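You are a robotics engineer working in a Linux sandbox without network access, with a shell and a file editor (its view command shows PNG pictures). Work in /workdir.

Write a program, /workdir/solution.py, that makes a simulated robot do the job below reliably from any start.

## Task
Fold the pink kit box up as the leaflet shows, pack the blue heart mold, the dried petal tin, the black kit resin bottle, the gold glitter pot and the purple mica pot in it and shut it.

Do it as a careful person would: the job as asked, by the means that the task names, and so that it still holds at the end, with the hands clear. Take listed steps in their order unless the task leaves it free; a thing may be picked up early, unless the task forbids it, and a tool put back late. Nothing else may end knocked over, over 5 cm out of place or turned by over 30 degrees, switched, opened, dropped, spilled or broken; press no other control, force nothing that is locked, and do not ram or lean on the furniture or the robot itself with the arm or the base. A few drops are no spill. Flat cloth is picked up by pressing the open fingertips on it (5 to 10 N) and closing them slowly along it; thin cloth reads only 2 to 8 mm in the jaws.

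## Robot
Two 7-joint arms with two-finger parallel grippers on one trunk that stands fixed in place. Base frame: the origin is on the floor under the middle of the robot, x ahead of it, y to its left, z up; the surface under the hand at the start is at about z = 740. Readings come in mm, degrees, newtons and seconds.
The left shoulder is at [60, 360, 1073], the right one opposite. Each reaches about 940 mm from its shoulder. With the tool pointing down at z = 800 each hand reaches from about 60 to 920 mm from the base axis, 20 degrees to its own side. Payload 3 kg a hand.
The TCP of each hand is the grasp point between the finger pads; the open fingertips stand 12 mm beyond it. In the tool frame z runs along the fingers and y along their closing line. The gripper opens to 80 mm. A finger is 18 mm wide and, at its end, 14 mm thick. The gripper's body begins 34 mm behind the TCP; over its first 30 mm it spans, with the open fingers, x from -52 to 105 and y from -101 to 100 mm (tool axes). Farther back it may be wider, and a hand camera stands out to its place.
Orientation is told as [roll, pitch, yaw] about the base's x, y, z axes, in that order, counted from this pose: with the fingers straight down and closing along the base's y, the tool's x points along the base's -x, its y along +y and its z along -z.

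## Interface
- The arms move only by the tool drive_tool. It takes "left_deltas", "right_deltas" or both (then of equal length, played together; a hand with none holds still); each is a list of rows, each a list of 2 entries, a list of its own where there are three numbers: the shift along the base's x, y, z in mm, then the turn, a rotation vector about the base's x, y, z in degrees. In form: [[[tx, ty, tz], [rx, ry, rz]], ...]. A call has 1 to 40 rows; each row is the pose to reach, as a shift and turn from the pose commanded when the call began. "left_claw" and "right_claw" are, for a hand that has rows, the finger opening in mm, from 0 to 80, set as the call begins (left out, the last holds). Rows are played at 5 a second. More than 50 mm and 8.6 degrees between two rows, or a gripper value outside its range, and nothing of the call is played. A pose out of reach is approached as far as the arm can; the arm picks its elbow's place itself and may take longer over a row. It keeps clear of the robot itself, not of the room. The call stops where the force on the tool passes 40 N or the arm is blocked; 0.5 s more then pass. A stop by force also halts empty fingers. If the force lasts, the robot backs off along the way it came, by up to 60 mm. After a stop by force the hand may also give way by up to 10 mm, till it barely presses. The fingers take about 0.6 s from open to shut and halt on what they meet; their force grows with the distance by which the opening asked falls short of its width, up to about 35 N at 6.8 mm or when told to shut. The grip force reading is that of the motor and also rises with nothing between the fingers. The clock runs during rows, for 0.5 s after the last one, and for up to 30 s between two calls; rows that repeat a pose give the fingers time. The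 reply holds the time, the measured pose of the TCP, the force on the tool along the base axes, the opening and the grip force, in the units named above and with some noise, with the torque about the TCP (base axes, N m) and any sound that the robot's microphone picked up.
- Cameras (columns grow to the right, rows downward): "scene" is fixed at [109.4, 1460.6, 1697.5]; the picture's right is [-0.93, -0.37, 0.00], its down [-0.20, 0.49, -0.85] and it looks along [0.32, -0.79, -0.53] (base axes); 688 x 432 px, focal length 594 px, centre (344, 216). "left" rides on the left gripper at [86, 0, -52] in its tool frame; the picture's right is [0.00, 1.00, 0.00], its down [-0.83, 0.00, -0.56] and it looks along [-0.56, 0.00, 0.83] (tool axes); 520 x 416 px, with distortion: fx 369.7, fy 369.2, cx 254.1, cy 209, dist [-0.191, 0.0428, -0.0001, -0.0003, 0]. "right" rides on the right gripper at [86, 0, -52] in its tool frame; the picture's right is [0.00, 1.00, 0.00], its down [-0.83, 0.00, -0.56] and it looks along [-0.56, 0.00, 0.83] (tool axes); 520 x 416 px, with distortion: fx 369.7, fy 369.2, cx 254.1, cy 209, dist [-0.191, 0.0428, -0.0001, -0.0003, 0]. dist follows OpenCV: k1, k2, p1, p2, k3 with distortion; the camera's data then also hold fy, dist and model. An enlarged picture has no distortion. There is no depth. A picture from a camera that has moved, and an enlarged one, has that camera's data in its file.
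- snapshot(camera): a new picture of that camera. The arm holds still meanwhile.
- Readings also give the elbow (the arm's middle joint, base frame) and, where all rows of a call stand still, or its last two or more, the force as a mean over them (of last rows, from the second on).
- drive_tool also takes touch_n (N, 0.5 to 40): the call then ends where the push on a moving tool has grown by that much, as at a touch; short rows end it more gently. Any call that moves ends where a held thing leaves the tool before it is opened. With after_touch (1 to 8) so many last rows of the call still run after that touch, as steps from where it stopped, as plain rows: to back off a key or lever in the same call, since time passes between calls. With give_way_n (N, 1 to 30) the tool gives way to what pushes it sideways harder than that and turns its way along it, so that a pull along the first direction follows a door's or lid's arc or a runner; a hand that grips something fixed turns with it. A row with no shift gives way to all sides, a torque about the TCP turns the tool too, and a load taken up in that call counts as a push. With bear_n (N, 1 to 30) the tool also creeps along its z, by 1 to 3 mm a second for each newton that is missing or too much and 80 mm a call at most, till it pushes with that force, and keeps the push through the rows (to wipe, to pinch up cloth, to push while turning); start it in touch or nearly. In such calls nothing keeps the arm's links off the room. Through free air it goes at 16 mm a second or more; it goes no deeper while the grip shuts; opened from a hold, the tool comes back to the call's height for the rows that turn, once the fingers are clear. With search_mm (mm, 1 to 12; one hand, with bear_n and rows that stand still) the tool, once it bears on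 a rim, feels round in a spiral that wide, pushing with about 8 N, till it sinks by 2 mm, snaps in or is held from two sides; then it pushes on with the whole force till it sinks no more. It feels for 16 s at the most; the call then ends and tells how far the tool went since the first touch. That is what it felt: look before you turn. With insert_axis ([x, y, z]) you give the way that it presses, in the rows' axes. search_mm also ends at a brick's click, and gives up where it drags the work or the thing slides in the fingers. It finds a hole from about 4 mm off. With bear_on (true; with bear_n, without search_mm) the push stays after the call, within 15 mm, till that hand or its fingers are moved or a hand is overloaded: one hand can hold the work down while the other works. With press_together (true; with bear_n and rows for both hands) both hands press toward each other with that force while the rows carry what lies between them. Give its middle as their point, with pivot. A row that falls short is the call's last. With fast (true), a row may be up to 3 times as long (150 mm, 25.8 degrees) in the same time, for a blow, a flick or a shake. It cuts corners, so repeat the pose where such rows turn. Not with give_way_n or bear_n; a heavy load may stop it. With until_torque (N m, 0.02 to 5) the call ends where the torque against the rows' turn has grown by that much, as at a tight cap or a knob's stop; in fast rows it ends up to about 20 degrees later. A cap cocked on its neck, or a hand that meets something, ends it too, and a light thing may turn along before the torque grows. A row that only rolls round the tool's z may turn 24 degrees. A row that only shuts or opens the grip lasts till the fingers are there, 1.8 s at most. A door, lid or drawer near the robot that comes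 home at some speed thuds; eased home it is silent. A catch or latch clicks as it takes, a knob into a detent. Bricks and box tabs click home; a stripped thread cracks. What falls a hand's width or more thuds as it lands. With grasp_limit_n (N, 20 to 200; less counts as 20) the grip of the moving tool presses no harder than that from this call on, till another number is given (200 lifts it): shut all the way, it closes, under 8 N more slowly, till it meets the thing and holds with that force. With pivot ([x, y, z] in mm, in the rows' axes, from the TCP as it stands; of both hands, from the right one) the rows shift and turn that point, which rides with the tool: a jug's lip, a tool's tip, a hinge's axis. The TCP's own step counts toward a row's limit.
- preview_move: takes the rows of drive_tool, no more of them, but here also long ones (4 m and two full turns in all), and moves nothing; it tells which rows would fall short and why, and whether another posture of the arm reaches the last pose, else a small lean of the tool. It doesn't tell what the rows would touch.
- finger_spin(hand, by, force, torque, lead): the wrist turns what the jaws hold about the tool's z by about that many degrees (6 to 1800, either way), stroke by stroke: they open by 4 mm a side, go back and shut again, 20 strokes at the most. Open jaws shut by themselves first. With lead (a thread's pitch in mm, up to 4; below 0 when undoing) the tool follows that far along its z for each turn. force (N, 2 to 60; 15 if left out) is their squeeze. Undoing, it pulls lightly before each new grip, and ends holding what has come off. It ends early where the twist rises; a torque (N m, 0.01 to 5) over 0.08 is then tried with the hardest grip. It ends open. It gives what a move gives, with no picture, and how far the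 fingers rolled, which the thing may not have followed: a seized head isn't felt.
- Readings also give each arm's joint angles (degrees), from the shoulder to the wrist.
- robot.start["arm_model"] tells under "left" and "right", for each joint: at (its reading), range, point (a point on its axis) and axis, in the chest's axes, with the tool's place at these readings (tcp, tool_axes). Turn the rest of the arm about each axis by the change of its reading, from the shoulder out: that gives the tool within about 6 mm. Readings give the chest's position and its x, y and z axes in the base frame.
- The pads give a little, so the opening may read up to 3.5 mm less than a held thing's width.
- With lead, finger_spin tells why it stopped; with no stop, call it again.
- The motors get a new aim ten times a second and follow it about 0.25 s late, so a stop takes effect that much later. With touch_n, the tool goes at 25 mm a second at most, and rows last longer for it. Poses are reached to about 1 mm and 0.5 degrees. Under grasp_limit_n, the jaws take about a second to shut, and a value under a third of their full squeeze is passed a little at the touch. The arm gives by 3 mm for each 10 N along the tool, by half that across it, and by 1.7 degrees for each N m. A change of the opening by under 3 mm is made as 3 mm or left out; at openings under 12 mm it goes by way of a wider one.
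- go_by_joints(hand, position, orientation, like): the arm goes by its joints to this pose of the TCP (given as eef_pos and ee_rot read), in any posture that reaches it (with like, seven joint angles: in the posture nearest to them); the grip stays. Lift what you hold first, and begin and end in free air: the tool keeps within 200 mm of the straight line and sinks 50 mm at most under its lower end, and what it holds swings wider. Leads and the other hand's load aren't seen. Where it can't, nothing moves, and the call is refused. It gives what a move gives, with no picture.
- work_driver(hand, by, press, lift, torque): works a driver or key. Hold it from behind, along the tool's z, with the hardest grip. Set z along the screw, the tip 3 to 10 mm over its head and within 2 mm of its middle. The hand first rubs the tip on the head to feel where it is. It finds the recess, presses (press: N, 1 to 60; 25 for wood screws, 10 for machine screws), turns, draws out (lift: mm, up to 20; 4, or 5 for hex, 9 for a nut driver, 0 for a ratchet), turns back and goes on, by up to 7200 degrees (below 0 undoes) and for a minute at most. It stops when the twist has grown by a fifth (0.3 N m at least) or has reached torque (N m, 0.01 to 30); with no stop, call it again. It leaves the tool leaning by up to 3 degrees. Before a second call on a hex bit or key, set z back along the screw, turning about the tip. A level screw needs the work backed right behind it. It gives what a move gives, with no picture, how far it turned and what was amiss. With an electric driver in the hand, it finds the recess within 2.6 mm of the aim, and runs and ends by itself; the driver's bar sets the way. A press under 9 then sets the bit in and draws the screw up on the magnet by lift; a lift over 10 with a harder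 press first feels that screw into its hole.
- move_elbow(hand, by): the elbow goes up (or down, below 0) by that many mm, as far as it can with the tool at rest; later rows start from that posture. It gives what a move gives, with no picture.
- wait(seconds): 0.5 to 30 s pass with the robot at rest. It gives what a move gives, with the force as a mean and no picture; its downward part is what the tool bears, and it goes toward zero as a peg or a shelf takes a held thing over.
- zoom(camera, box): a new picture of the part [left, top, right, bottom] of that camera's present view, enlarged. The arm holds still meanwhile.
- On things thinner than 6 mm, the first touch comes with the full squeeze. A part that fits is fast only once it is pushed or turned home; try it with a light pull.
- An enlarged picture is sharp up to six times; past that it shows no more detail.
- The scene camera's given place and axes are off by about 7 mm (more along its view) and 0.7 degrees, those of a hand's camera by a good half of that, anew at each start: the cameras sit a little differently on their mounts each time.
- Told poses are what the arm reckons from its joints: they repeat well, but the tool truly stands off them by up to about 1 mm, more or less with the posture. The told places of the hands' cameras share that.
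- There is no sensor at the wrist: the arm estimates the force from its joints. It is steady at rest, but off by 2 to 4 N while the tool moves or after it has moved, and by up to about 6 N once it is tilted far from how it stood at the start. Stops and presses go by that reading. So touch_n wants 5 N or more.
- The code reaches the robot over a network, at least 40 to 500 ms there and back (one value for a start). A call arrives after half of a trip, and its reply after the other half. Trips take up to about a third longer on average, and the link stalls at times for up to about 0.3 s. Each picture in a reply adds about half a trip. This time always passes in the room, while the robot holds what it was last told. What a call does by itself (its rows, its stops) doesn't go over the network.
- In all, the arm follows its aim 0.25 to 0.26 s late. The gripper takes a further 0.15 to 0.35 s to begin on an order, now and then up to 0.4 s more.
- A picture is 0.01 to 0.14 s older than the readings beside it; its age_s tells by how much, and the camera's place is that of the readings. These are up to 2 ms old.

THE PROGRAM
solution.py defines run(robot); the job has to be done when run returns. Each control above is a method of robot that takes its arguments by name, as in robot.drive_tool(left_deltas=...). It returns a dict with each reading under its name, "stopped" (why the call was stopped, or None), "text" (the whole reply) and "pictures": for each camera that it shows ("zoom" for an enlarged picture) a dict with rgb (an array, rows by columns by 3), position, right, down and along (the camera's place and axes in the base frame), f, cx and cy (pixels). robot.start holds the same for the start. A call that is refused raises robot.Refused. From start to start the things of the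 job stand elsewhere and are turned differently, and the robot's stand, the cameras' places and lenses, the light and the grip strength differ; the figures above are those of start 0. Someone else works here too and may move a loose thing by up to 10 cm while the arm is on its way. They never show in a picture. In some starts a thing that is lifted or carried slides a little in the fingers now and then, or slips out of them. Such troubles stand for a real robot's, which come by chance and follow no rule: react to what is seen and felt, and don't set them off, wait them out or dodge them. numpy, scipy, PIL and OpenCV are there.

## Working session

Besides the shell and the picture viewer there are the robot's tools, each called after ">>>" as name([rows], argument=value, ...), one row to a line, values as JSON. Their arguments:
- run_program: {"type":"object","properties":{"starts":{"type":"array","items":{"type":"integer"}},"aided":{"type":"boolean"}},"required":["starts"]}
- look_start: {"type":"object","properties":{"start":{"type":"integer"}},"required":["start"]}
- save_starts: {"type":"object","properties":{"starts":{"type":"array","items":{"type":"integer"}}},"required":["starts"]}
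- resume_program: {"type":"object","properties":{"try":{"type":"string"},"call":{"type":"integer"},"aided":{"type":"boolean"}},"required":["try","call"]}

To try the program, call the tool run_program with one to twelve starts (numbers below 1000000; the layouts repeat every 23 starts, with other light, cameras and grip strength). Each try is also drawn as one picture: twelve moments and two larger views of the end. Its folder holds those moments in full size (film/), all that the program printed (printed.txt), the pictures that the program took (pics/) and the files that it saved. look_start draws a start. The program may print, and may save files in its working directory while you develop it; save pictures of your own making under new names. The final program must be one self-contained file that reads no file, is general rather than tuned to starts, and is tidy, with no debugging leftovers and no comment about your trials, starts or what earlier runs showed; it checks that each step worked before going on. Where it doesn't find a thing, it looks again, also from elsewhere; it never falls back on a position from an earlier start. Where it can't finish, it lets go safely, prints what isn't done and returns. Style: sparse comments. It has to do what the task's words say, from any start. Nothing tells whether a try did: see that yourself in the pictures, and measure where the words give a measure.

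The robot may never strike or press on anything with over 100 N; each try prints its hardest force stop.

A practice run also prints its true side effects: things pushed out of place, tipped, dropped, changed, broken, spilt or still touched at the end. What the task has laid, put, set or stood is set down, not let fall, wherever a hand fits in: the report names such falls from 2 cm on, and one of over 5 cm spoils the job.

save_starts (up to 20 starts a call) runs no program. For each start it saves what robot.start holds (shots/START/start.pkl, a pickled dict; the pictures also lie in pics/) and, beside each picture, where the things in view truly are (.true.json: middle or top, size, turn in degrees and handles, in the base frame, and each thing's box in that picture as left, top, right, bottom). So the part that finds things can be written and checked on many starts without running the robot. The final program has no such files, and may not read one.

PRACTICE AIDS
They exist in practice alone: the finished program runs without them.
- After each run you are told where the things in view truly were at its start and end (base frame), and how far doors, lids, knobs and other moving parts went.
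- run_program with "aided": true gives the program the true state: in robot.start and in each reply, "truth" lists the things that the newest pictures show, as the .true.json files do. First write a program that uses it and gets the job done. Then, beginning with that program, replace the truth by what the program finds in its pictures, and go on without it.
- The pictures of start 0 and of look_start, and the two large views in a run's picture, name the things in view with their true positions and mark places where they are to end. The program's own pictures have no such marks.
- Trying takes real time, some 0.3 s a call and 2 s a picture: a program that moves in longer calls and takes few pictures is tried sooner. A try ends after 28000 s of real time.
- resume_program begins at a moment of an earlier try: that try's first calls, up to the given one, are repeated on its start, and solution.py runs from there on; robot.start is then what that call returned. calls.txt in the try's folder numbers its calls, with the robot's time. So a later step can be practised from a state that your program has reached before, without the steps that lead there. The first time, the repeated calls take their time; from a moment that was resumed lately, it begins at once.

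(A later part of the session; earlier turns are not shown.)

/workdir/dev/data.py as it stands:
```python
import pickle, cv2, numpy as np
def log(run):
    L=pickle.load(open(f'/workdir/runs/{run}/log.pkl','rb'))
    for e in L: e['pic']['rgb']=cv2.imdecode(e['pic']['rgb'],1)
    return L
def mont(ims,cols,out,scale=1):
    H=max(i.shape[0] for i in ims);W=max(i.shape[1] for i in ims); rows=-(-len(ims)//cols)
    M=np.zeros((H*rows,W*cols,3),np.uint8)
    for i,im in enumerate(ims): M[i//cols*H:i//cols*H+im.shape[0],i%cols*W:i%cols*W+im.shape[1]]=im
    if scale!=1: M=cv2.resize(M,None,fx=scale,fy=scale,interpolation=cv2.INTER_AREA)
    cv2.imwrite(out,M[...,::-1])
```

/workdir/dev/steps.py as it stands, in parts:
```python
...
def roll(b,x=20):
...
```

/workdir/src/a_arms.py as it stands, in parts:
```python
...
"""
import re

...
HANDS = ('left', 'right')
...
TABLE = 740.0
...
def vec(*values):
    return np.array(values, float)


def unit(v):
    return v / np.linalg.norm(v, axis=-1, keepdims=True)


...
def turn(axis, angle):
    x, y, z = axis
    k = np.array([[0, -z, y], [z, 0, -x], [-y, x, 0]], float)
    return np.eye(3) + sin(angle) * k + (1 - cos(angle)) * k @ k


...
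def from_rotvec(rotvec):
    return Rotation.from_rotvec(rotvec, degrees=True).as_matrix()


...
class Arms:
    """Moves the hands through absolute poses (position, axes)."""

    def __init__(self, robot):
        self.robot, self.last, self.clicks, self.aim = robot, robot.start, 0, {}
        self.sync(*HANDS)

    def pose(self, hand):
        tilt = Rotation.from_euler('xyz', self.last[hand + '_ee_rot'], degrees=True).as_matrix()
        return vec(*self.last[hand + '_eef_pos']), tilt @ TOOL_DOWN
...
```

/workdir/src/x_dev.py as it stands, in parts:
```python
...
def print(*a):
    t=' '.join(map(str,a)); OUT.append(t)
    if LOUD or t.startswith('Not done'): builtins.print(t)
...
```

View /workdir/pics/a.png

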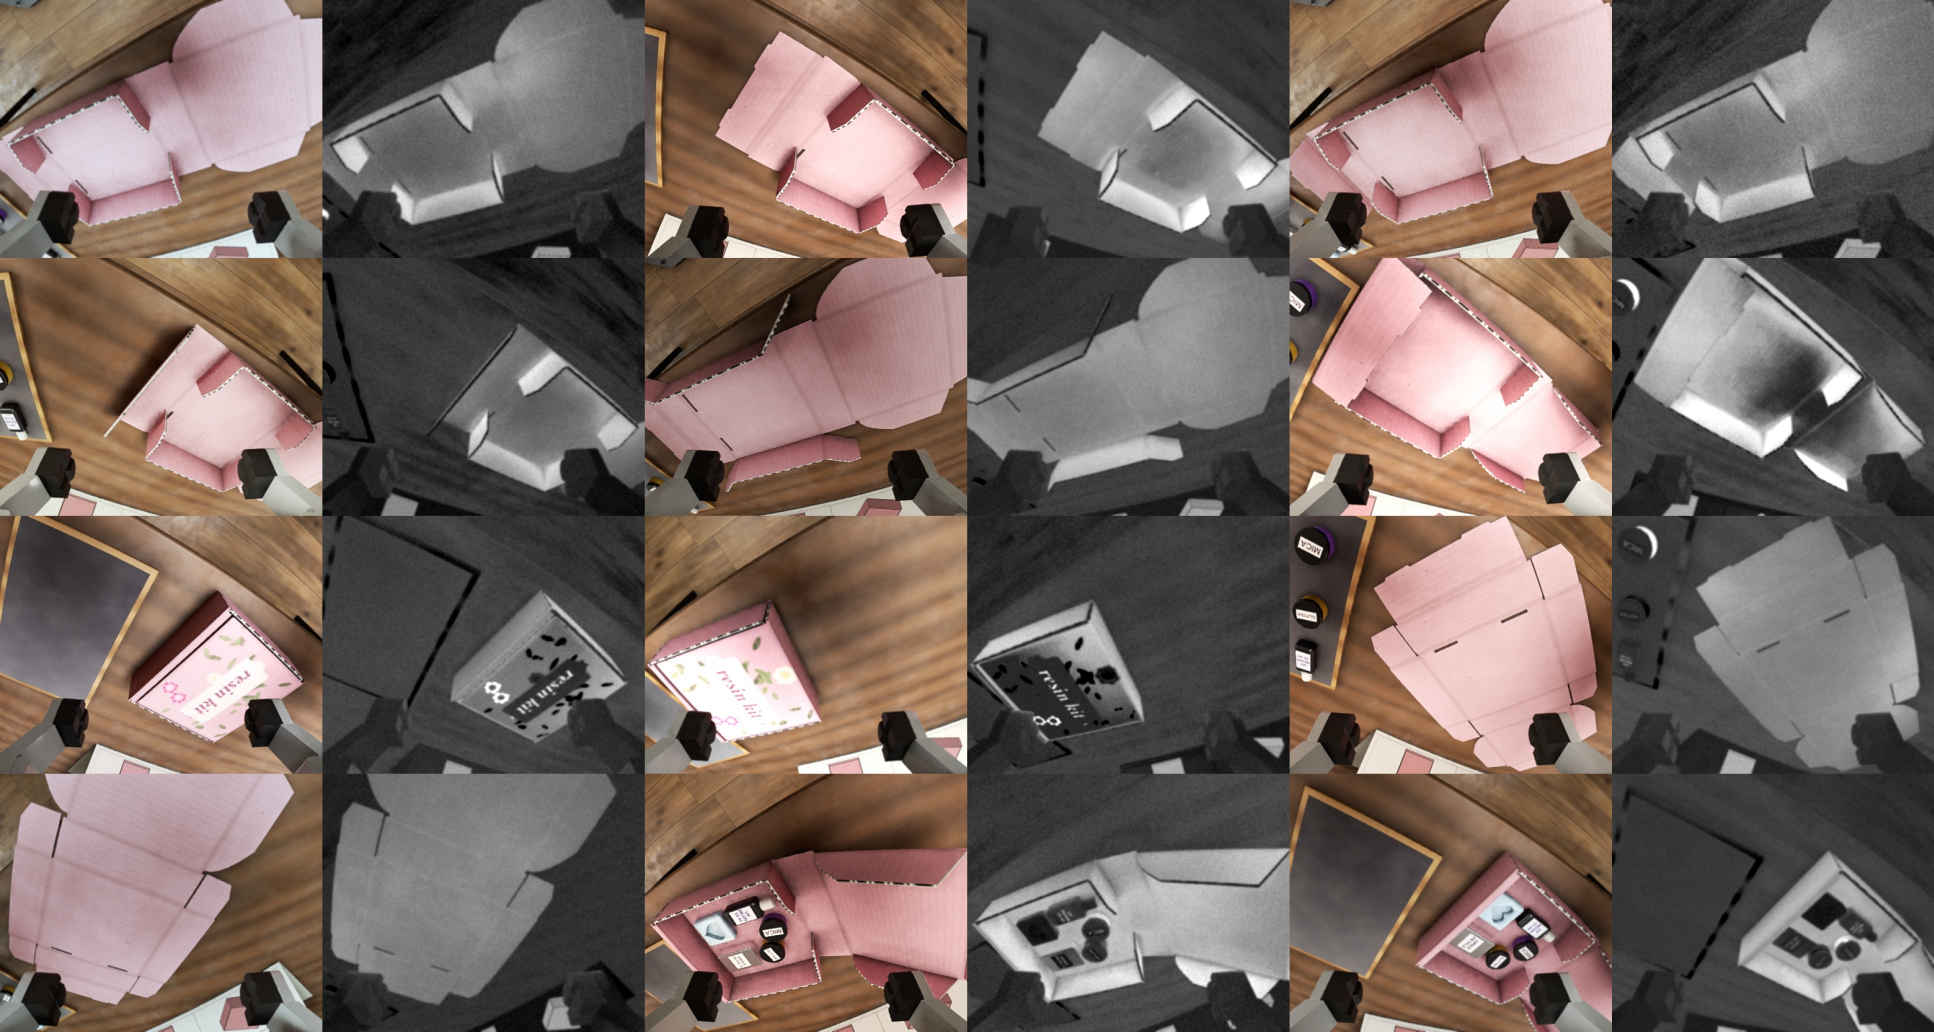

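```bash
cd /workdir; python3 -c "
import sys; sys.path.insert(0,'dev')
from data import *
A=log('046_start1');B=log('046_start15')
print([(i,e['where']) for i,e in enumerate(B) if 'pack' in e['where']][:5])
j=[i for i,e in enumerate(B) if 'pack' in e['where']][0]
mont([A[i]['pic']['rgb'] for i in (38,39,40,43,47,51,52,57)]+[B[j+i]['pic']['rgb'] for i in (0,1,9,19)],4,'pics/a.png',0.92)
"
```

```text
[(40, 'find:222<pack:438'), (41, 'find:222<pack:441'), (42, 'find:222<pack:443'), (43, 'pack:452'), (44, 'find:222<pack:438')]
```

View /workdir/pics/a.png

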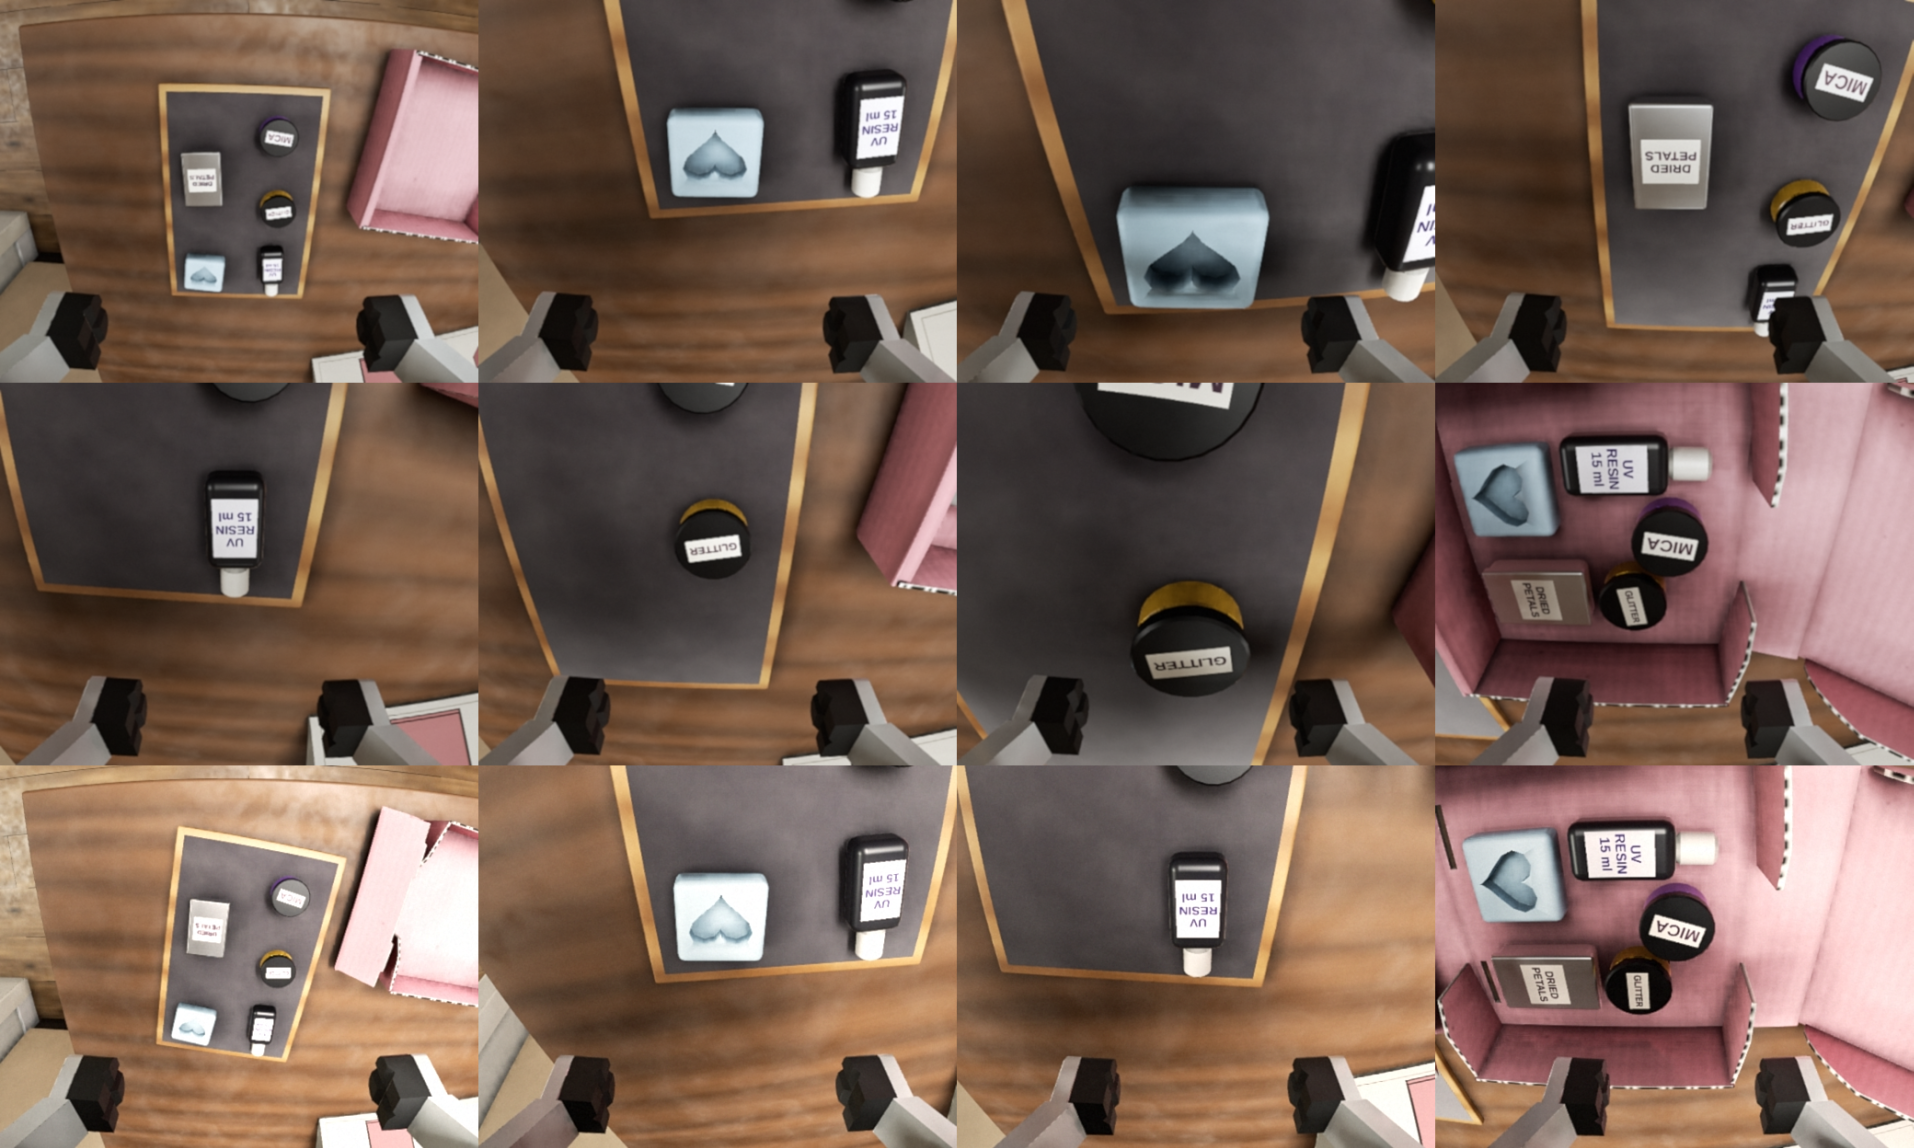

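```bash
cd /workdir; cat > src/b_model.py <<'E'


def blank():
    """The panels of the flat blank, parents first: name, parent, point on the hinge, way outward, outline."""

    def both_ways(*half):
        return [*half, *[(-x, y) for x, y in half[::-1]]]

    def flipped(outline, x, y=1):
        return [(x * px, y * py) for px, py in outline]

    side = [(91.5, -83), (143.5, -83), (143.5, 83), (91.5, 83)]
    ear = [(93.5, 83), (142, 83), (142, 124), (132, 143.5), (93.5, 143.5)]
    wing = [(86.5, 294), (130.5, 277), (130.5, 195), (121, 176), (112, 163), (103, 153), (95, 148), (86.5, 146)]
    panels = [
        ('floor', None, (0, 0), X, both_ways((91.5, -86.5), (91.5, 86.5))),
        ('front', 'floor', (0, -86.5), -Y, both_ways((91.5, -86.5), (91.5, -139.5))),
        ('top', 'front', (0, -139.5), -Y, both_ways((87.5, -139.5), (87.5, -146.2))),
        ('inner', 'top', (0, -146.2), -Y, both_ways((87.5, -146.2), (85, -196.5), (68, -196.5), (68, -199.5),
                                                    (33, -199.5), (33, -196.5))),
        ('back', 'floor', (0, 86.5), Y, both_ways((89, 86.5), (89, 139.7))),
        ('lid', 'back', (0, 139.7), Y, both_ways((86.5, 139.7), (86.5, 300))),
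        ('flap', 'lid', (0, 300), Y, both_ways((81, 300), (69.5, 344.5)))]
    for s in -1, 1:
        panels.append((('side', s), 'floor', (91.5 * s, 0), X * s, flipped(side, s)))
        panels += [(('ear', s, e), ('side', s), (0, 83 * e), Y * e, flipped(ear, s, e)) for e in (-1, 1)]
        panels.append((('wing', s), 'lid', (86.5 * s, 0), X * s, flipped(wing, s)))
    return panels


class Card:
    """The box as hinged panels. A state holds x, y and yaw of the box, then the fold of each hinge."""

    def __init__(self):
        names, parents, hinges, outward, outlines = zip(*blank())
        self.index = {name: i + 2 for i, name in enumerate(names) if i}
        self.parents = [p and names.index(p) for p in parents]
        self.hinges, self.hinge_axes = np.c_[hinges, np.zeros(len(names))], np.cross(outward, Z)
        self.bounds = np.zeros((len(names), 3, 8))
        samples = []
        for i, outline in enumerate(outlines):
            corners = np.float32(outline)
            hull = cv2.convexHull(corners)[:, 0]
            for j, (start, _, out) in enumerate(self.edges(hull)):
                self.bounds[i, :, j] = *out, -out @ start
            for start, end, out in self.edges(corners):
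                count = int(np.linalg.norm(end - start) / 6)
                samples += [(i, *(start + (end - start) * (k + 0.5) / count), 0, *out, 0) for k in range(count)]
        samples = np.array(samples)
        self.panel, self.points, self.out = samples[:, 0].astype(int), samples[:, 1:4], samples[:, 4:]
        self.cut = ~self.within(np.repeat((self.points + self.out)[None], len(names), 0)).any(0)

    @staticmethod
    def edges(corners):
        way = np.sign(cv2.contourArea(corners, oriented=True))
        return [(a, b, way * unit(vec(b[1] - a[1], a[0] - b[0]))) for a, b in zip(corners, np.roll(corners, -1, 0))]

    def within(self, points):
        return (points[..., :2] @ self.bounds[:, :2] + self.bounds[:, 2:] <= 0).all(-1)

    def place(self, state):
        """Rotation and shift of each panel's middle plane."""
        turns, shifts = [turn(Z, state[2])], [vec(state[0], state[1], TABLE + 1.5)]
        for parent, hinge, axis, fold in zip(self.parents[1:], self.hinges[1:], self.hinge_axes[1:], state[3:]):
            turns.append(turns[parent] @ turn(axis, fold))
            shifts.append(shifts[parent] + (turns[parent] - turns[-1]) @ hinge)
        return np.array(turns), np.array(shifts)

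    def spots(self, state, ids, flat):
        turns, shifts = self.place(state)
        return np.einsum('nij,nj->ni', turns[self.panel[ids]], flat) + shifts[self.panel[ids]]

    def outline(self, state, picture):
        """The edge samples at which the picture should change from pink to something else."""
        turns, shifts = self.place(state)
        eye, own = picture.camera()[0], turns[self.panel]
        eyes = np.einsum('pji,pj->pi', turns, eye - shifts)
        facing = np.sign(eyes[self.panel, 2:]) * Z * 1.5

        def world(flat):
            return np.einsum('nij,nj->ni', own, flat) + shifts[self.panel]

        def hits(flat):
            """How far along the lines of sight to these points they first meet another panel."""
            rays = (world(flat) - eye) @ turns
            far = -eyes[:, 2:] / np.where(rays[..., 2] == 0, 1e-9, rays[..., 2])
            met = self.within(eyes[:, None] + far[..., None] * rays) & (far > 0)
            met[self.panel, np.arange(len(flat))] = False
            return np.where(met, far, np.inf).min(0)

        flat = self.points + facing
        at = picture.project(world(flat))
        along = picture.project(world(flat + np.cross(self.out, Z))) - at
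        inward = picture.project(world(flat - 3 * self.out)) - at
        normal = unit(along[:, ::-1] * (1, -1))
        depth = (normal * inward).sum(1)
        normal *= -np.sign(depth)[:, None]
        cut_face = ((picture.project(world(flat - 2 * facing)) - at) * normal).sum(1)
        beyond = hits(self.points + 4 * self.out)
        seen = picture.shows(at) & (abs(depth) > 0.6) & (hits(flat - 3 * self.out) > 1) & (beyond > 0.99)
        ids = np.flatnonzero(seen & (np.isinf(beyond) | self.cut & (cut_face > 1.3)))
        return Outline(ids, flat[ids], at[ids], normal[ids], np.minimum(np.linalg.norm(along[ids], axis=1), 1))


Outline = namedtuple('Outline', 'ids flat at normal weight')


class Picture:
    """A hand camera's picture. `mount` is that camera's shift and turn off its told place."""

    def __init__(self, data, mount):
        self.data, self.mount, self.rgb = data, mount, data['rgb'].astype(np.float32)
        red, green, blue = cv2.split(self.rgb)
        # Where the card is overexposed, its red and blue are restored from the green.
        blown = np.clip((red - 245) / 8, 0, 1) * np.clip((blue - 190) / 20, 0, 1)
        pink = red + blue - 2 * green
        pink += blown * np.maximum(0, 0.17 * green - pink)
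        self.pink = {scale: cv2.GaussianBlur(pink, (0, 0), 0.8 * scale) for scale in (1, 2, 4, 7)}

    def camera(self):
        axes = np.c_[self.data['right'], self.data['down'], self.data['along']]
        return self.data['position'] + axes @ self.mount[:3], axes @ from_rotvec(self.mount[3:])

    def project(self, points):
        position, axes = self.camera()
        local = (points - position) @ axes
        flat = np.clip(local[..., :2] / np.maximum(local[..., 2:], 1), -2, 2)
        square = (flat ** 2).sum(-1, keepdims=True)
        k1, k2 = self.data['dist'][:2]
        focal, centre = (self.data['f'], self.data['fy']), (self.data['cx'] - 0.5, self.data['cy'] - 0.5)
        return flat * (1 + square * (k1 + k2 * square)) * focal + centre

    def shows(self, at):
        """Whether the pixels lie in the picture and clear of the open fingers."""
        x, y = at[..., 0] / self.rgb.shape[1] - 0.5, at[..., 1] / self.rgb.shape[0] - 0.5
        return (abs(x) < 0.49) & (abs(y) < 0.49) & ~((abs(x + 0.01) > 0.2) & (y > 0.22))

    @staticmethod
    def read(image, at):
        return cv2.remap(image, np.float32(at).reshape(-1, *at.shape[-2:]), None, cv2.INTER_LINEAR,
                         borderMode=cv2.BORDER_REPLICATE).reshape(*at.shape[:-1], *image.shape[2:])

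    def contrast(self, at, normal, scale):
        """From 0 to 1, how clearly the pink ends at these pixels."""
        step = self.read(self.pink[scale], at - normal * 1.6 * scale) - self.read(self.pink[scale], at + normal * 1.4 * scale)
        return np.clip(step / 22, 0, 1)


class Fit:
    """Fits the card to pictures."""

    def __init__(self, card, pictures, state):
        self.card, self.pictures, self.state = card, pictures, np.array(state, float)

    def outlines(self, state):
        outlines = [(picture, self.card.outline(state, picture)) for picture in self.pictures]
        return [(picture, outline) for picture, outline in outlines if len(outline.ids)]

    def evidence(self, state, scale=1):
        """For each panel, how much of its outline should be seen and how much of that is."""
        count = len(self.card.parents)
        due, found = np.zeros(count), np.zeros(count)
        for picture, outline in self.outlines(state):
            panel = self.card.panel[outline.ids]
            due += np.bincount(panel, outline.weight, count)
            found += np.bincount(panel, outline.weight * picture.contrast(outline.at, outline.normal, scale), count)
        return due, found

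    def score(self, state, scale=1):
        due, found = self.evidence(state, scale)
        return found.sum() - 0.35 * due.sum()

    def search_place(self, reach, turning, scale):
        """Tries the box at all places within that reach and turn."""
        steps = np.arange(-reach, reach + 1, 1.6 * scale)
        shifts = np.stack(np.meshgrid(steps, steps, [0]), -1).reshape(-1, 1, 3)
        yaws = np.arange(-turning, turning + 0.1, 0.45 * scale)
        scores, centre = np.zeros((len(yaws), len(shifts))), vec(*self.state[:2], 0)
        for picture, outline in self.outlines(self.state):
            few = slice(None, None, 1 + scale // 2)
            spots = self.card.spots(self.state, outline.ids[few], outline.flat[few]) - centre
            for i, yaw in enumerate(yaws):
                at = picture.project(spots @ turn(Z, yaw).T + centre + shifts)
                normal = outline.normal[few] @ turn(Z, -yaw)[:2, :2].T
                scores[i] += (picture.contrast(at, normal, scale) * picture.shows(at)) @ outline.weight[few]
        i, j = np.unravel_index(scores.argmax(), scores.shape)
        self.state[:3] += shifts[j, 0] + Z * yaws[i]

    def scan(self, way, angles, scale=2):
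        """Tries folds of the first hinge in `way`; the others follow it by their given shares."""
        change = np.zeros(len(self.state))
        change[[self.card.index[name] for name in way]] = list(way.values())
        steps = np.r_[0, angles - self.state[self.card.index[next(iter(way))]]]
        scores = [self.score(self.state + change * step, scale) - 0.01 * abs(step) for step in steps]
        self.state += change * steps[np.argmax(scores)]

    def refine(self, hinges=(), mounts=(), scales=(2, 2, 1, 1)):
        """Moves the box, the named hinges and the given camera mounts onto the nearest edges."""
        slots = [(self.state, i) for i in (0, 1, 2, *[self.card.index[name] for name in hinges])]
        slots += [(mount, i) for mount in mounts for i in range(6)]
        spread = vec(20, 20, 10, *[3] * len(hinges), *[3, 3, 3, 0.35, 0.35, 0.35] * len(mounts))
        for scale in scales:
            matches = [(p, o, *self.nearest_edges(p, o, scale)) for p, o in self.outlines(self.state)]
            if not matches:
                return

            def misses():
                return np.concatenate([((p.project(self.card.spots(self.state, o.ids, o.flat)) - o.at) * o.normal).sum(1)
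                                       - offset for p, o, offset, _ in matches])

            miss, slopes = misses(), []
            for values, i in slots:
                values[i] += 0.05
                slopes.append((misses() - miss) / 0.05)
                values[i] -= 0.05
            slopes, trust = np.array(slopes).T, np.concatenate([o.weight * sure for _, o, _, sure in matches])
            drift = vec(*[0 if values is self.state else values[i] for values, i in slots])
            change = np.zeros(len(slots))
            for soft in 3, 1.5, 0.8, 0.8:
                weighted = slopes.T * (trust / (1 + ((miss + slopes @ change) / (soft * scale)) ** 2))
                change = np.linalg.solve(weighted @ slopes + np.diag(spread ** -2.0), -weighted @ miss - drift / spread ** 2)
            for (values, i), step in zip(slots, change):
                values[i] += step

    @staticmethod
    def nearest_edges(picture, outline, scale):
        """How far out along its normal each sample meets the end of the pink, and how sure that is."""
        across = np.arange(-5, 5.1, 0.5) * scale
        tangent = outline.normal[:, ::-1] * (1, -1)
        lines = outline.at[:, None] + across[:, None] * outline.normal[:, None]
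        profile = np.mean([picture.read(picture.pink[scale], lines + k * tangent[:, None]) for k in (-2, 0, 2)], 0)
        fall = profile[:, :-4] - profile[:, 4:]
        across = across[2:-2]
        best = (fall * np.exp(-(across / (4 * scale)) ** 2))[:, 1:-1].argmax(1) + 1
        before, peak, after = (fall[np.arange(len(best)), best + k] for k in (-1, 0, 1))
        between = np.clip((after - before) / np.maximum(2 * (2 * peak - before - after), 1e-3), -1, 1)
        return across[best] + between * 0.5 * scale, np.clip(peak / 10 - 0.4, 0, 1)
E
sed -i 's/^import re$/import re\nfrom collections import namedtuple/' src/a_arms.py
cat > dev/vt.py <<'E'
import sys,time; sys.path.insert(0,'/workdir/dev')
from data import *
exec(open('/workdir/src/a_arms.py').read()+open('/workdir/src/b_model.py').read())
np.set_printoptions(suppress=True,linewidth=200,precision=2)
KEYS={'left side':('side',-1),'right side':('side',1),'left front ear':('ear',-1,-1),'right front ear':('ear',1,-1),'left back ear':('ear',-1,1),'right back ear':('ear',1,1),'front wall':'front','wall top':'top','inner wall':'inner','back wall':'back','lid':'lid','left lid wing':('wing',-1),'right lid wing':('wing',1),'lid flap':'flap'}
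ABBR=dict(zip(KEYS.values(),'LS RS LF RF LB RB FW WT IW BW LID LW RW FL'.split()))
PIV={'back wall':(0,86.6),'right side':(91.5,0),'left side':(-91.5,0),'front wall':(0,-86.6)}
card=Card()
def truestate(e):
    T,F=e['truth'],e['fresh']; t=T['pink kit box']; A=[(0,0)];B=[t['centre'][:2]]
    for k,v in PIV.items():
        if k in T and F[k]>=e['call']-1: A.append(v);B.append(T[k]['pivot'][:2])
    if all(abs(T[k]['now'])<1 for k in ('back wall','lid') if k in T):
        for k,v in (('lid',(0,139.7)),('lid flap',(0,300))):
            if k in T and F[k]>=e['call']-1: A.append(v);B.append(T[k]['pivot'][:2])
    A=np.array(A,float);B=np.array(B,float); yaw=t['yaw']
    if len(A)>=4:
        a=A-A.mean(0);c=B-B.mean(0); yaw=(0.2*yaw+0.8*np.degrees(np.arctan2((a[:,0]*c[:,1]-a[:,1]*c[:,0]).sum(),(a*c).sum())))
    s=np.zeros(17); s[:2]=(B-A@turn(Z,yaw)[:2,:2].T).mean(0); s[2]=yaw
    for k,v in KEYS.items():
        if k in T: s[card.index[v]]=T[k]['now']
    return s
def draw(p,state,z=2):
    im=cv2.resize(p.data['rgb'],None,fx=z,fy=z,interpolation=cv2.INTER_CUBIC); o=card.outline(state,p)
    if len(o.ids):
      c=p.contrast(o.at,o.normal,1)
      for a,k in zip(o.at,c): cv2.circle(im,tuple(np.round(((a+0.5)*z-0.5)*16).astype(int)),20,(0,255,0) if k>0.35 else (0,0,255),-1,cv2.LINE_AA,4)
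    return im
RUNS=['042_start0','042_start8']+[f'046_start{n}' for n in (1,2,3,7,9,12,15,19)]
E
cat > t1.py <<'E'
exec(open('dev/vt.py').read())
for run in RUNS:
    L=log(run); m={h:np.zeros(6) for h in HANDS}
    P=[Picture(e['pic'],m[e['hand']]) for e in L[:10]]; T=truestate(L[9])
    t=time.time(); f=Fit(card,P[:2],np.r_[650,185,0,np.zeros(14)])
    f.search_place(150,50,7); s1=f.state[:3]-T[:3]; f.search_place(16,4,2); f.refine(); s2=f.state[:3]-T[:3]; t1=time.time()-t
    f=Fit(card,P,f.state); f.refine(mounts=list(m.values()),scales=(4,2,2,1,1))
    d,g=f.evidence(f.state)
    print(run,T[:3],s1,s2,'cal',f.state[:3]-T[:3],m['left'],m['right'],f'{g.sum()/d.sum():.2f} {t1:.1f} {time.time()-t:.1f}')
E
python3 t1.py
```

```text
042_start0 [614.6  173.12   0.2 ] [-2.6  -3.72  0.2 ] [-2.49 -4.51 -0.12] cal [ 1.16 -0.23  0.09] [3.07 0.58 0.95 0.03 0.15 0.09] [-6.08  4.82 -5.35 -0.04 -0.06 -0.27] 0.74 0.2 0.5
042_start8 [652.04 160.11 -31.31] [ 4.76 -1.91  0.21] [-0.63 -3.13 -0.05] cal [ 0.57  0.82 -0.01] [ 2.43 -2.34 11.43 -0.03 -0.04 -0.06] [ 1.51  0.98  4.81  0.    0.3  -0.06] 0.70 0.2 0.5
046_start1 [666.15 219.04 -22.38] [1.85 6.36 0.73] [2.24 0.21 0.15] cal [0.24 1.22 0.07] [ 0.09 -1.21  0.8   0.23  0.    0.11] [-0.27  0.23  4.2   0.13 -0.12  0.11] 0.78 0.2 0.5
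046_start2 [679.31 169.08  17.11] [-0.11  0.32 -0.96] [-6.51  6.5  -0.1 ] cal [0.26 0.41 0.04] [-2.96  2.78  7.21 -0.38 -0.04 -0.31] [ 0.18 -1.75 -7.37 -0.54 -0.13  0.55] 0.54 0.2 0.5
046_start3 [604.97 142.25   5.24] [-4.17  4.75 -1.69] [ 2.27  2.72 -0.35] cal [ 0.55  0.5  -0.11] [-1.5  -1.15  1.94  0.24 -0.06 -0.32] [-5.75 -1.74  6.98  0.03 -0.04  0.27] 0.79 0.2 0.5
046_start7 [624.07 202.3   14.9 ] [-0.87  0.7  -1.9 ] [-1.95  3.74  0.3 ] cal [0.08 1.25 0.09] [-1.08  2.37  3.74  0.06 -0.12  0.2 ] [-2.18 -0.97  1.36 -0.05 -0.3   0.17] 0.53 0.3 0.6
046_start9 [670.45 193.22  30.9 ] [-2.45 -1.42 -2.15] [3.09 5.07 0.16] cal [-0.67  0.85 -0.15] [ 2.03  0.1  -2.43 -0.04 -0.92 -0.12] [ 0.04  1.74 -0.06 -0.12  0.13 -0.14] 0.64 0.3 0.6
046_start12 [617.39 198.26 -15.1 ] [-5.39  4.74 -0.25] [-0.22  4.89  0.12] cal [-0.19  0.4   0.15] [-1.27  1.69  1.64  0.04 -0.19 -0.07] [-6.36 -2.4   2.3   0.18  0.22 -0.3 ] 0.78 0.3 0.6
046_start15 [707.7  175.95   5.52] [-6.1   4.65  1.18] [-2.28  4.82  0.09] cal [0.41 0.41 0.1 ] [-4.25  0.85  1.52 -0.37  0.09 -0.04] [-4.41 -0.15  1.58 -0.13  0.12 -0.39] 0.82 0.3 0.6
046_start19 [628.36 176.27  34.75] [-5.16  4.33  0.3 ] [-2.24 -0.58 -0.02] cal [-0.47  1.11 -0.1 ] [ 3.42  1.    9.13 -0.13 -0.26  0.29] [ 0.01  0.08 -2.25 -0.22  0.12  0.3 ] 0.70 0.3 0.7<string>:36: RuntimeWarning: invalid value encountered in divide
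```

```bash
cd /workdir; cat > t1.py <<'E'
exec(open('dev/vt.py').read())
import warnings; warnings.simplefilter('ignore')
names=[n for n,*_ in blank()]
R={}; ims=[]
for run in RUNS:
    L=log(run); m={h:np.zeros(6) for h in HANDS}
    P=[Picture(e['pic'],m[e['hand']]) for e in L[:10]]; T=truestate(L[9])
    f=Fit(card,P,T); f.refine(mounts=list(m.values()),scales=(4,2,2,1,1,1,1))
    rr=[]
    for p,o in f.outlines(f.state):
        off,sure=f.nearest_edges(p,o,1)
        mm=((p.project(card.spots(f.state,o.ids,o.flat+card.out[o.ids]))-o.at)*o.normal).sum(1)
        rr.append(np.median(abs(off)))
        eye=p.camera()[0]; sp=card.spots(f.state,o.ids,o.flat); out=card.spots(f.state,o.ids,o.flat+card.out[o.ids])-sp
        toward=((eye-sp)*out).sum(1)>0
        for i,a,s,k,tw in zip(o.ids,off,sure,mm,toward):
            if s>0.5 and abs(a)<3: R.setdefault((names[card.panel[i]],tuple(card.out[i,:2].round(2)),card.cut[i]),[[],[]])[int(tw)].append(a/k)
    print(run,np.array(rr),(f.state-T)[:3])
    if run in('046_start2','046_start7'): ims+=[draw(P[i],f.state) for i in (2,9)]
for k,v in R.items(): print(k[0],np.array(k[1]),k[2],*[f'{len(x)} {np.median(x):.2f} |' if x else '- |' for x in v])
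mont(ims,2,'pics/a.png',0.9)
E
python3 t1.py
```

```text
042_start0 [0.59 0.43 0.63 0.53 0.45 0.38 0.56 0.38 0.64 0.39] [ 1.16 -0.23  0.09]
042_start8 [0.57 0.49 0.38 1.15 0.69 0.48 0.62 0.43 0.58 0.57] [ 0.56  0.81 -0.01]
046_start1 [0.54 0.6  0.38 0.48 0.35 0.34 0.4  0.59 0.49 0.46] [0.24 1.22 0.07]
046_start2 [0.66 0.46 0.55 0.78 0.51 0.63 0.87 0.74 0.95 0.38] [0.27 0.43 0.04]
046_start3 [0.49 0.56 0.81 0.51 0.4  0.44 0.46 0.46 0.69 0.37] [ 0.54  0.49 -0.11]
046_start7 [0.78 1.14 0.47 0.42 0.51 0.49 1.   0.45 0.87 0.44] [0.09 1.26 0.09]
046_start9 [0.4  1.   0.37 0.59 0.33 0.48 0.37 0.72 0.65 0.56] [-0.67  0.85 -0.15]
046_start12 [0.38 0.59 0.48 1.05 0.4  0.36 0.54 0.54 0.49 0.4 ] [-0.2   0.4   0.15]
046_start15 [0.39 0.35 0.43 0.47 0.3  0.36 0.37 0.4  0.54 0.52] [0.41 0.42 0.1 ]
046_start19 [0.56 0.65 0.67 0.67 0.39 0.66 0.46 0.45 0.88 0.44] [-0.47  1.13 -0.1 ]
top [ 1. -0.] True 41 0.57 | - |
inner [ 1.   -0.05] True 442 0.48 | - |
inner [-0. -1.] True 402 0.19 | 228 0.27 |
inner [-0. -1.] False 415 0.36 | 253 0.39 |
inner [-1.   -0.05] True 113 0.34 | 366 0.65 |
back [1. 0.] True 199 0.80 | - |
lid [1. 0.] True 73 0.43 | - |
lid [0. 1.] True 43 1.22 | 14 1.72 |
lid [-1.  0.] True 19 0.29 | 71 1.59 |
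flap [0.97 0.25] True 270 0.54 | - |
flap [0. 1.] True 613 0.32 | 228 0.53 |
flap [-0.97  0.25] True 115 0.06 | 154 0.67 |
('side', -1) [-1. -0.] True 653 -0.15 | 815 -0.06 |
('ear', -1, -1) [-1.  0.] True 131 -0.51 | 170 -0.42 |
('ear', -1, -1) [-0.89 -0.46] True 60 -0.95 | 90 -0.68 |
('ear', -1, -1) [ 0. -1.] True 184 -0.46 | 151 -0.52 |
('ear', -1, 1) [-1. -0.] True 154 -0.67 | 182 -0.57 |
('ear', -1, 1) [-0.89  0.46] True 48 -0.73 | 101 -1.14 |
('ear', -1, 1) [-0.  1.] True 138 -1.08 | 221 -0.36 |
('wing', -1) [-0.36  0.93] True 142 -0.06 | 146 0.26 |
('wing', -1) [-1.  0.] True 225 0.02 | 348 0.35 |
('wing', -1) [-0.89 -0.45] True 58 0.15 | 100 0.84 |
('wing', -1) [-0.82 -0.57] True 56 0.35 | 66 0.90 |
('wing', -1) [-0.74 -0.67] True 64 0.35 | 64 1.15 |
('wing', -1) [-0.53 -0.85] True 37 0.25 | 29 0.95 |
('wing', -1) [-0.23 -0.97] True 37 0.18 | 24 1.51 |
('side', 1) [1. 0.] True 1718 -0.06 | - |
('ear', 1, -1) [ 1. -0.] True 345 -0.53 | - |
('ear', 1, -1) [-0. -1.] True 189 -0.32 | 143 -0.37 |
('ear', 1, 1) [1. 0.] True 369 -0.37 | - |
('ear', 1, 1) [0.89 0.46] True 171 -0.96 | 6 -1.10 |
('ear', 1, 1) [0. 1.] True 142 -1.11 | 222 -0.68 |
('ear', 1, 1) [-1.  0.] True - | 236 -0.67 |
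('wing', 1) [0.36 0.93] True 257 0.01 | 49 0.00 |
('wing', 1) [ 1. -0.] True 681 0.41 | - |
('wing', 1) [ 0.89 -0.45] True 154 0.97 | 26 1.03 |
('wing', 1) [ 0.82 -0.57] True 105 0.95 | 26 1.85 |
('wing', 1) [ 0.74 -0.67] True 103 1.09 | 28 1.69 |
('wing', 1) [ 0.53 -0.85] True 48 0.89 | 16 0.94 |
top [-1. -0.] True 9 0.47 | 37 1.11 |
('ear', 1, -1) [ 0.89 -0.46] True 161 -0.76 | - |
back [-1.  0.] True 96 1.10 | 295 1.40 |
('ear', -1, 1) [ 1. -0.] True 308 -0.49 | 136 0.06 |
('wing', 1) [ 0.23 -0.97] True 40 0.51 | 9 1.94 |
('ear', -1, -1) [1. 0.] True 5 -0.00 | 16 -1.58 |
front [-0. -1.] True 26 1.28 | 11 1.32 |
('ear', 1, -1) [-1. -0.] True - | 59 -1.00 |
front [-1. -0.] True - | 14 0.35 |
```

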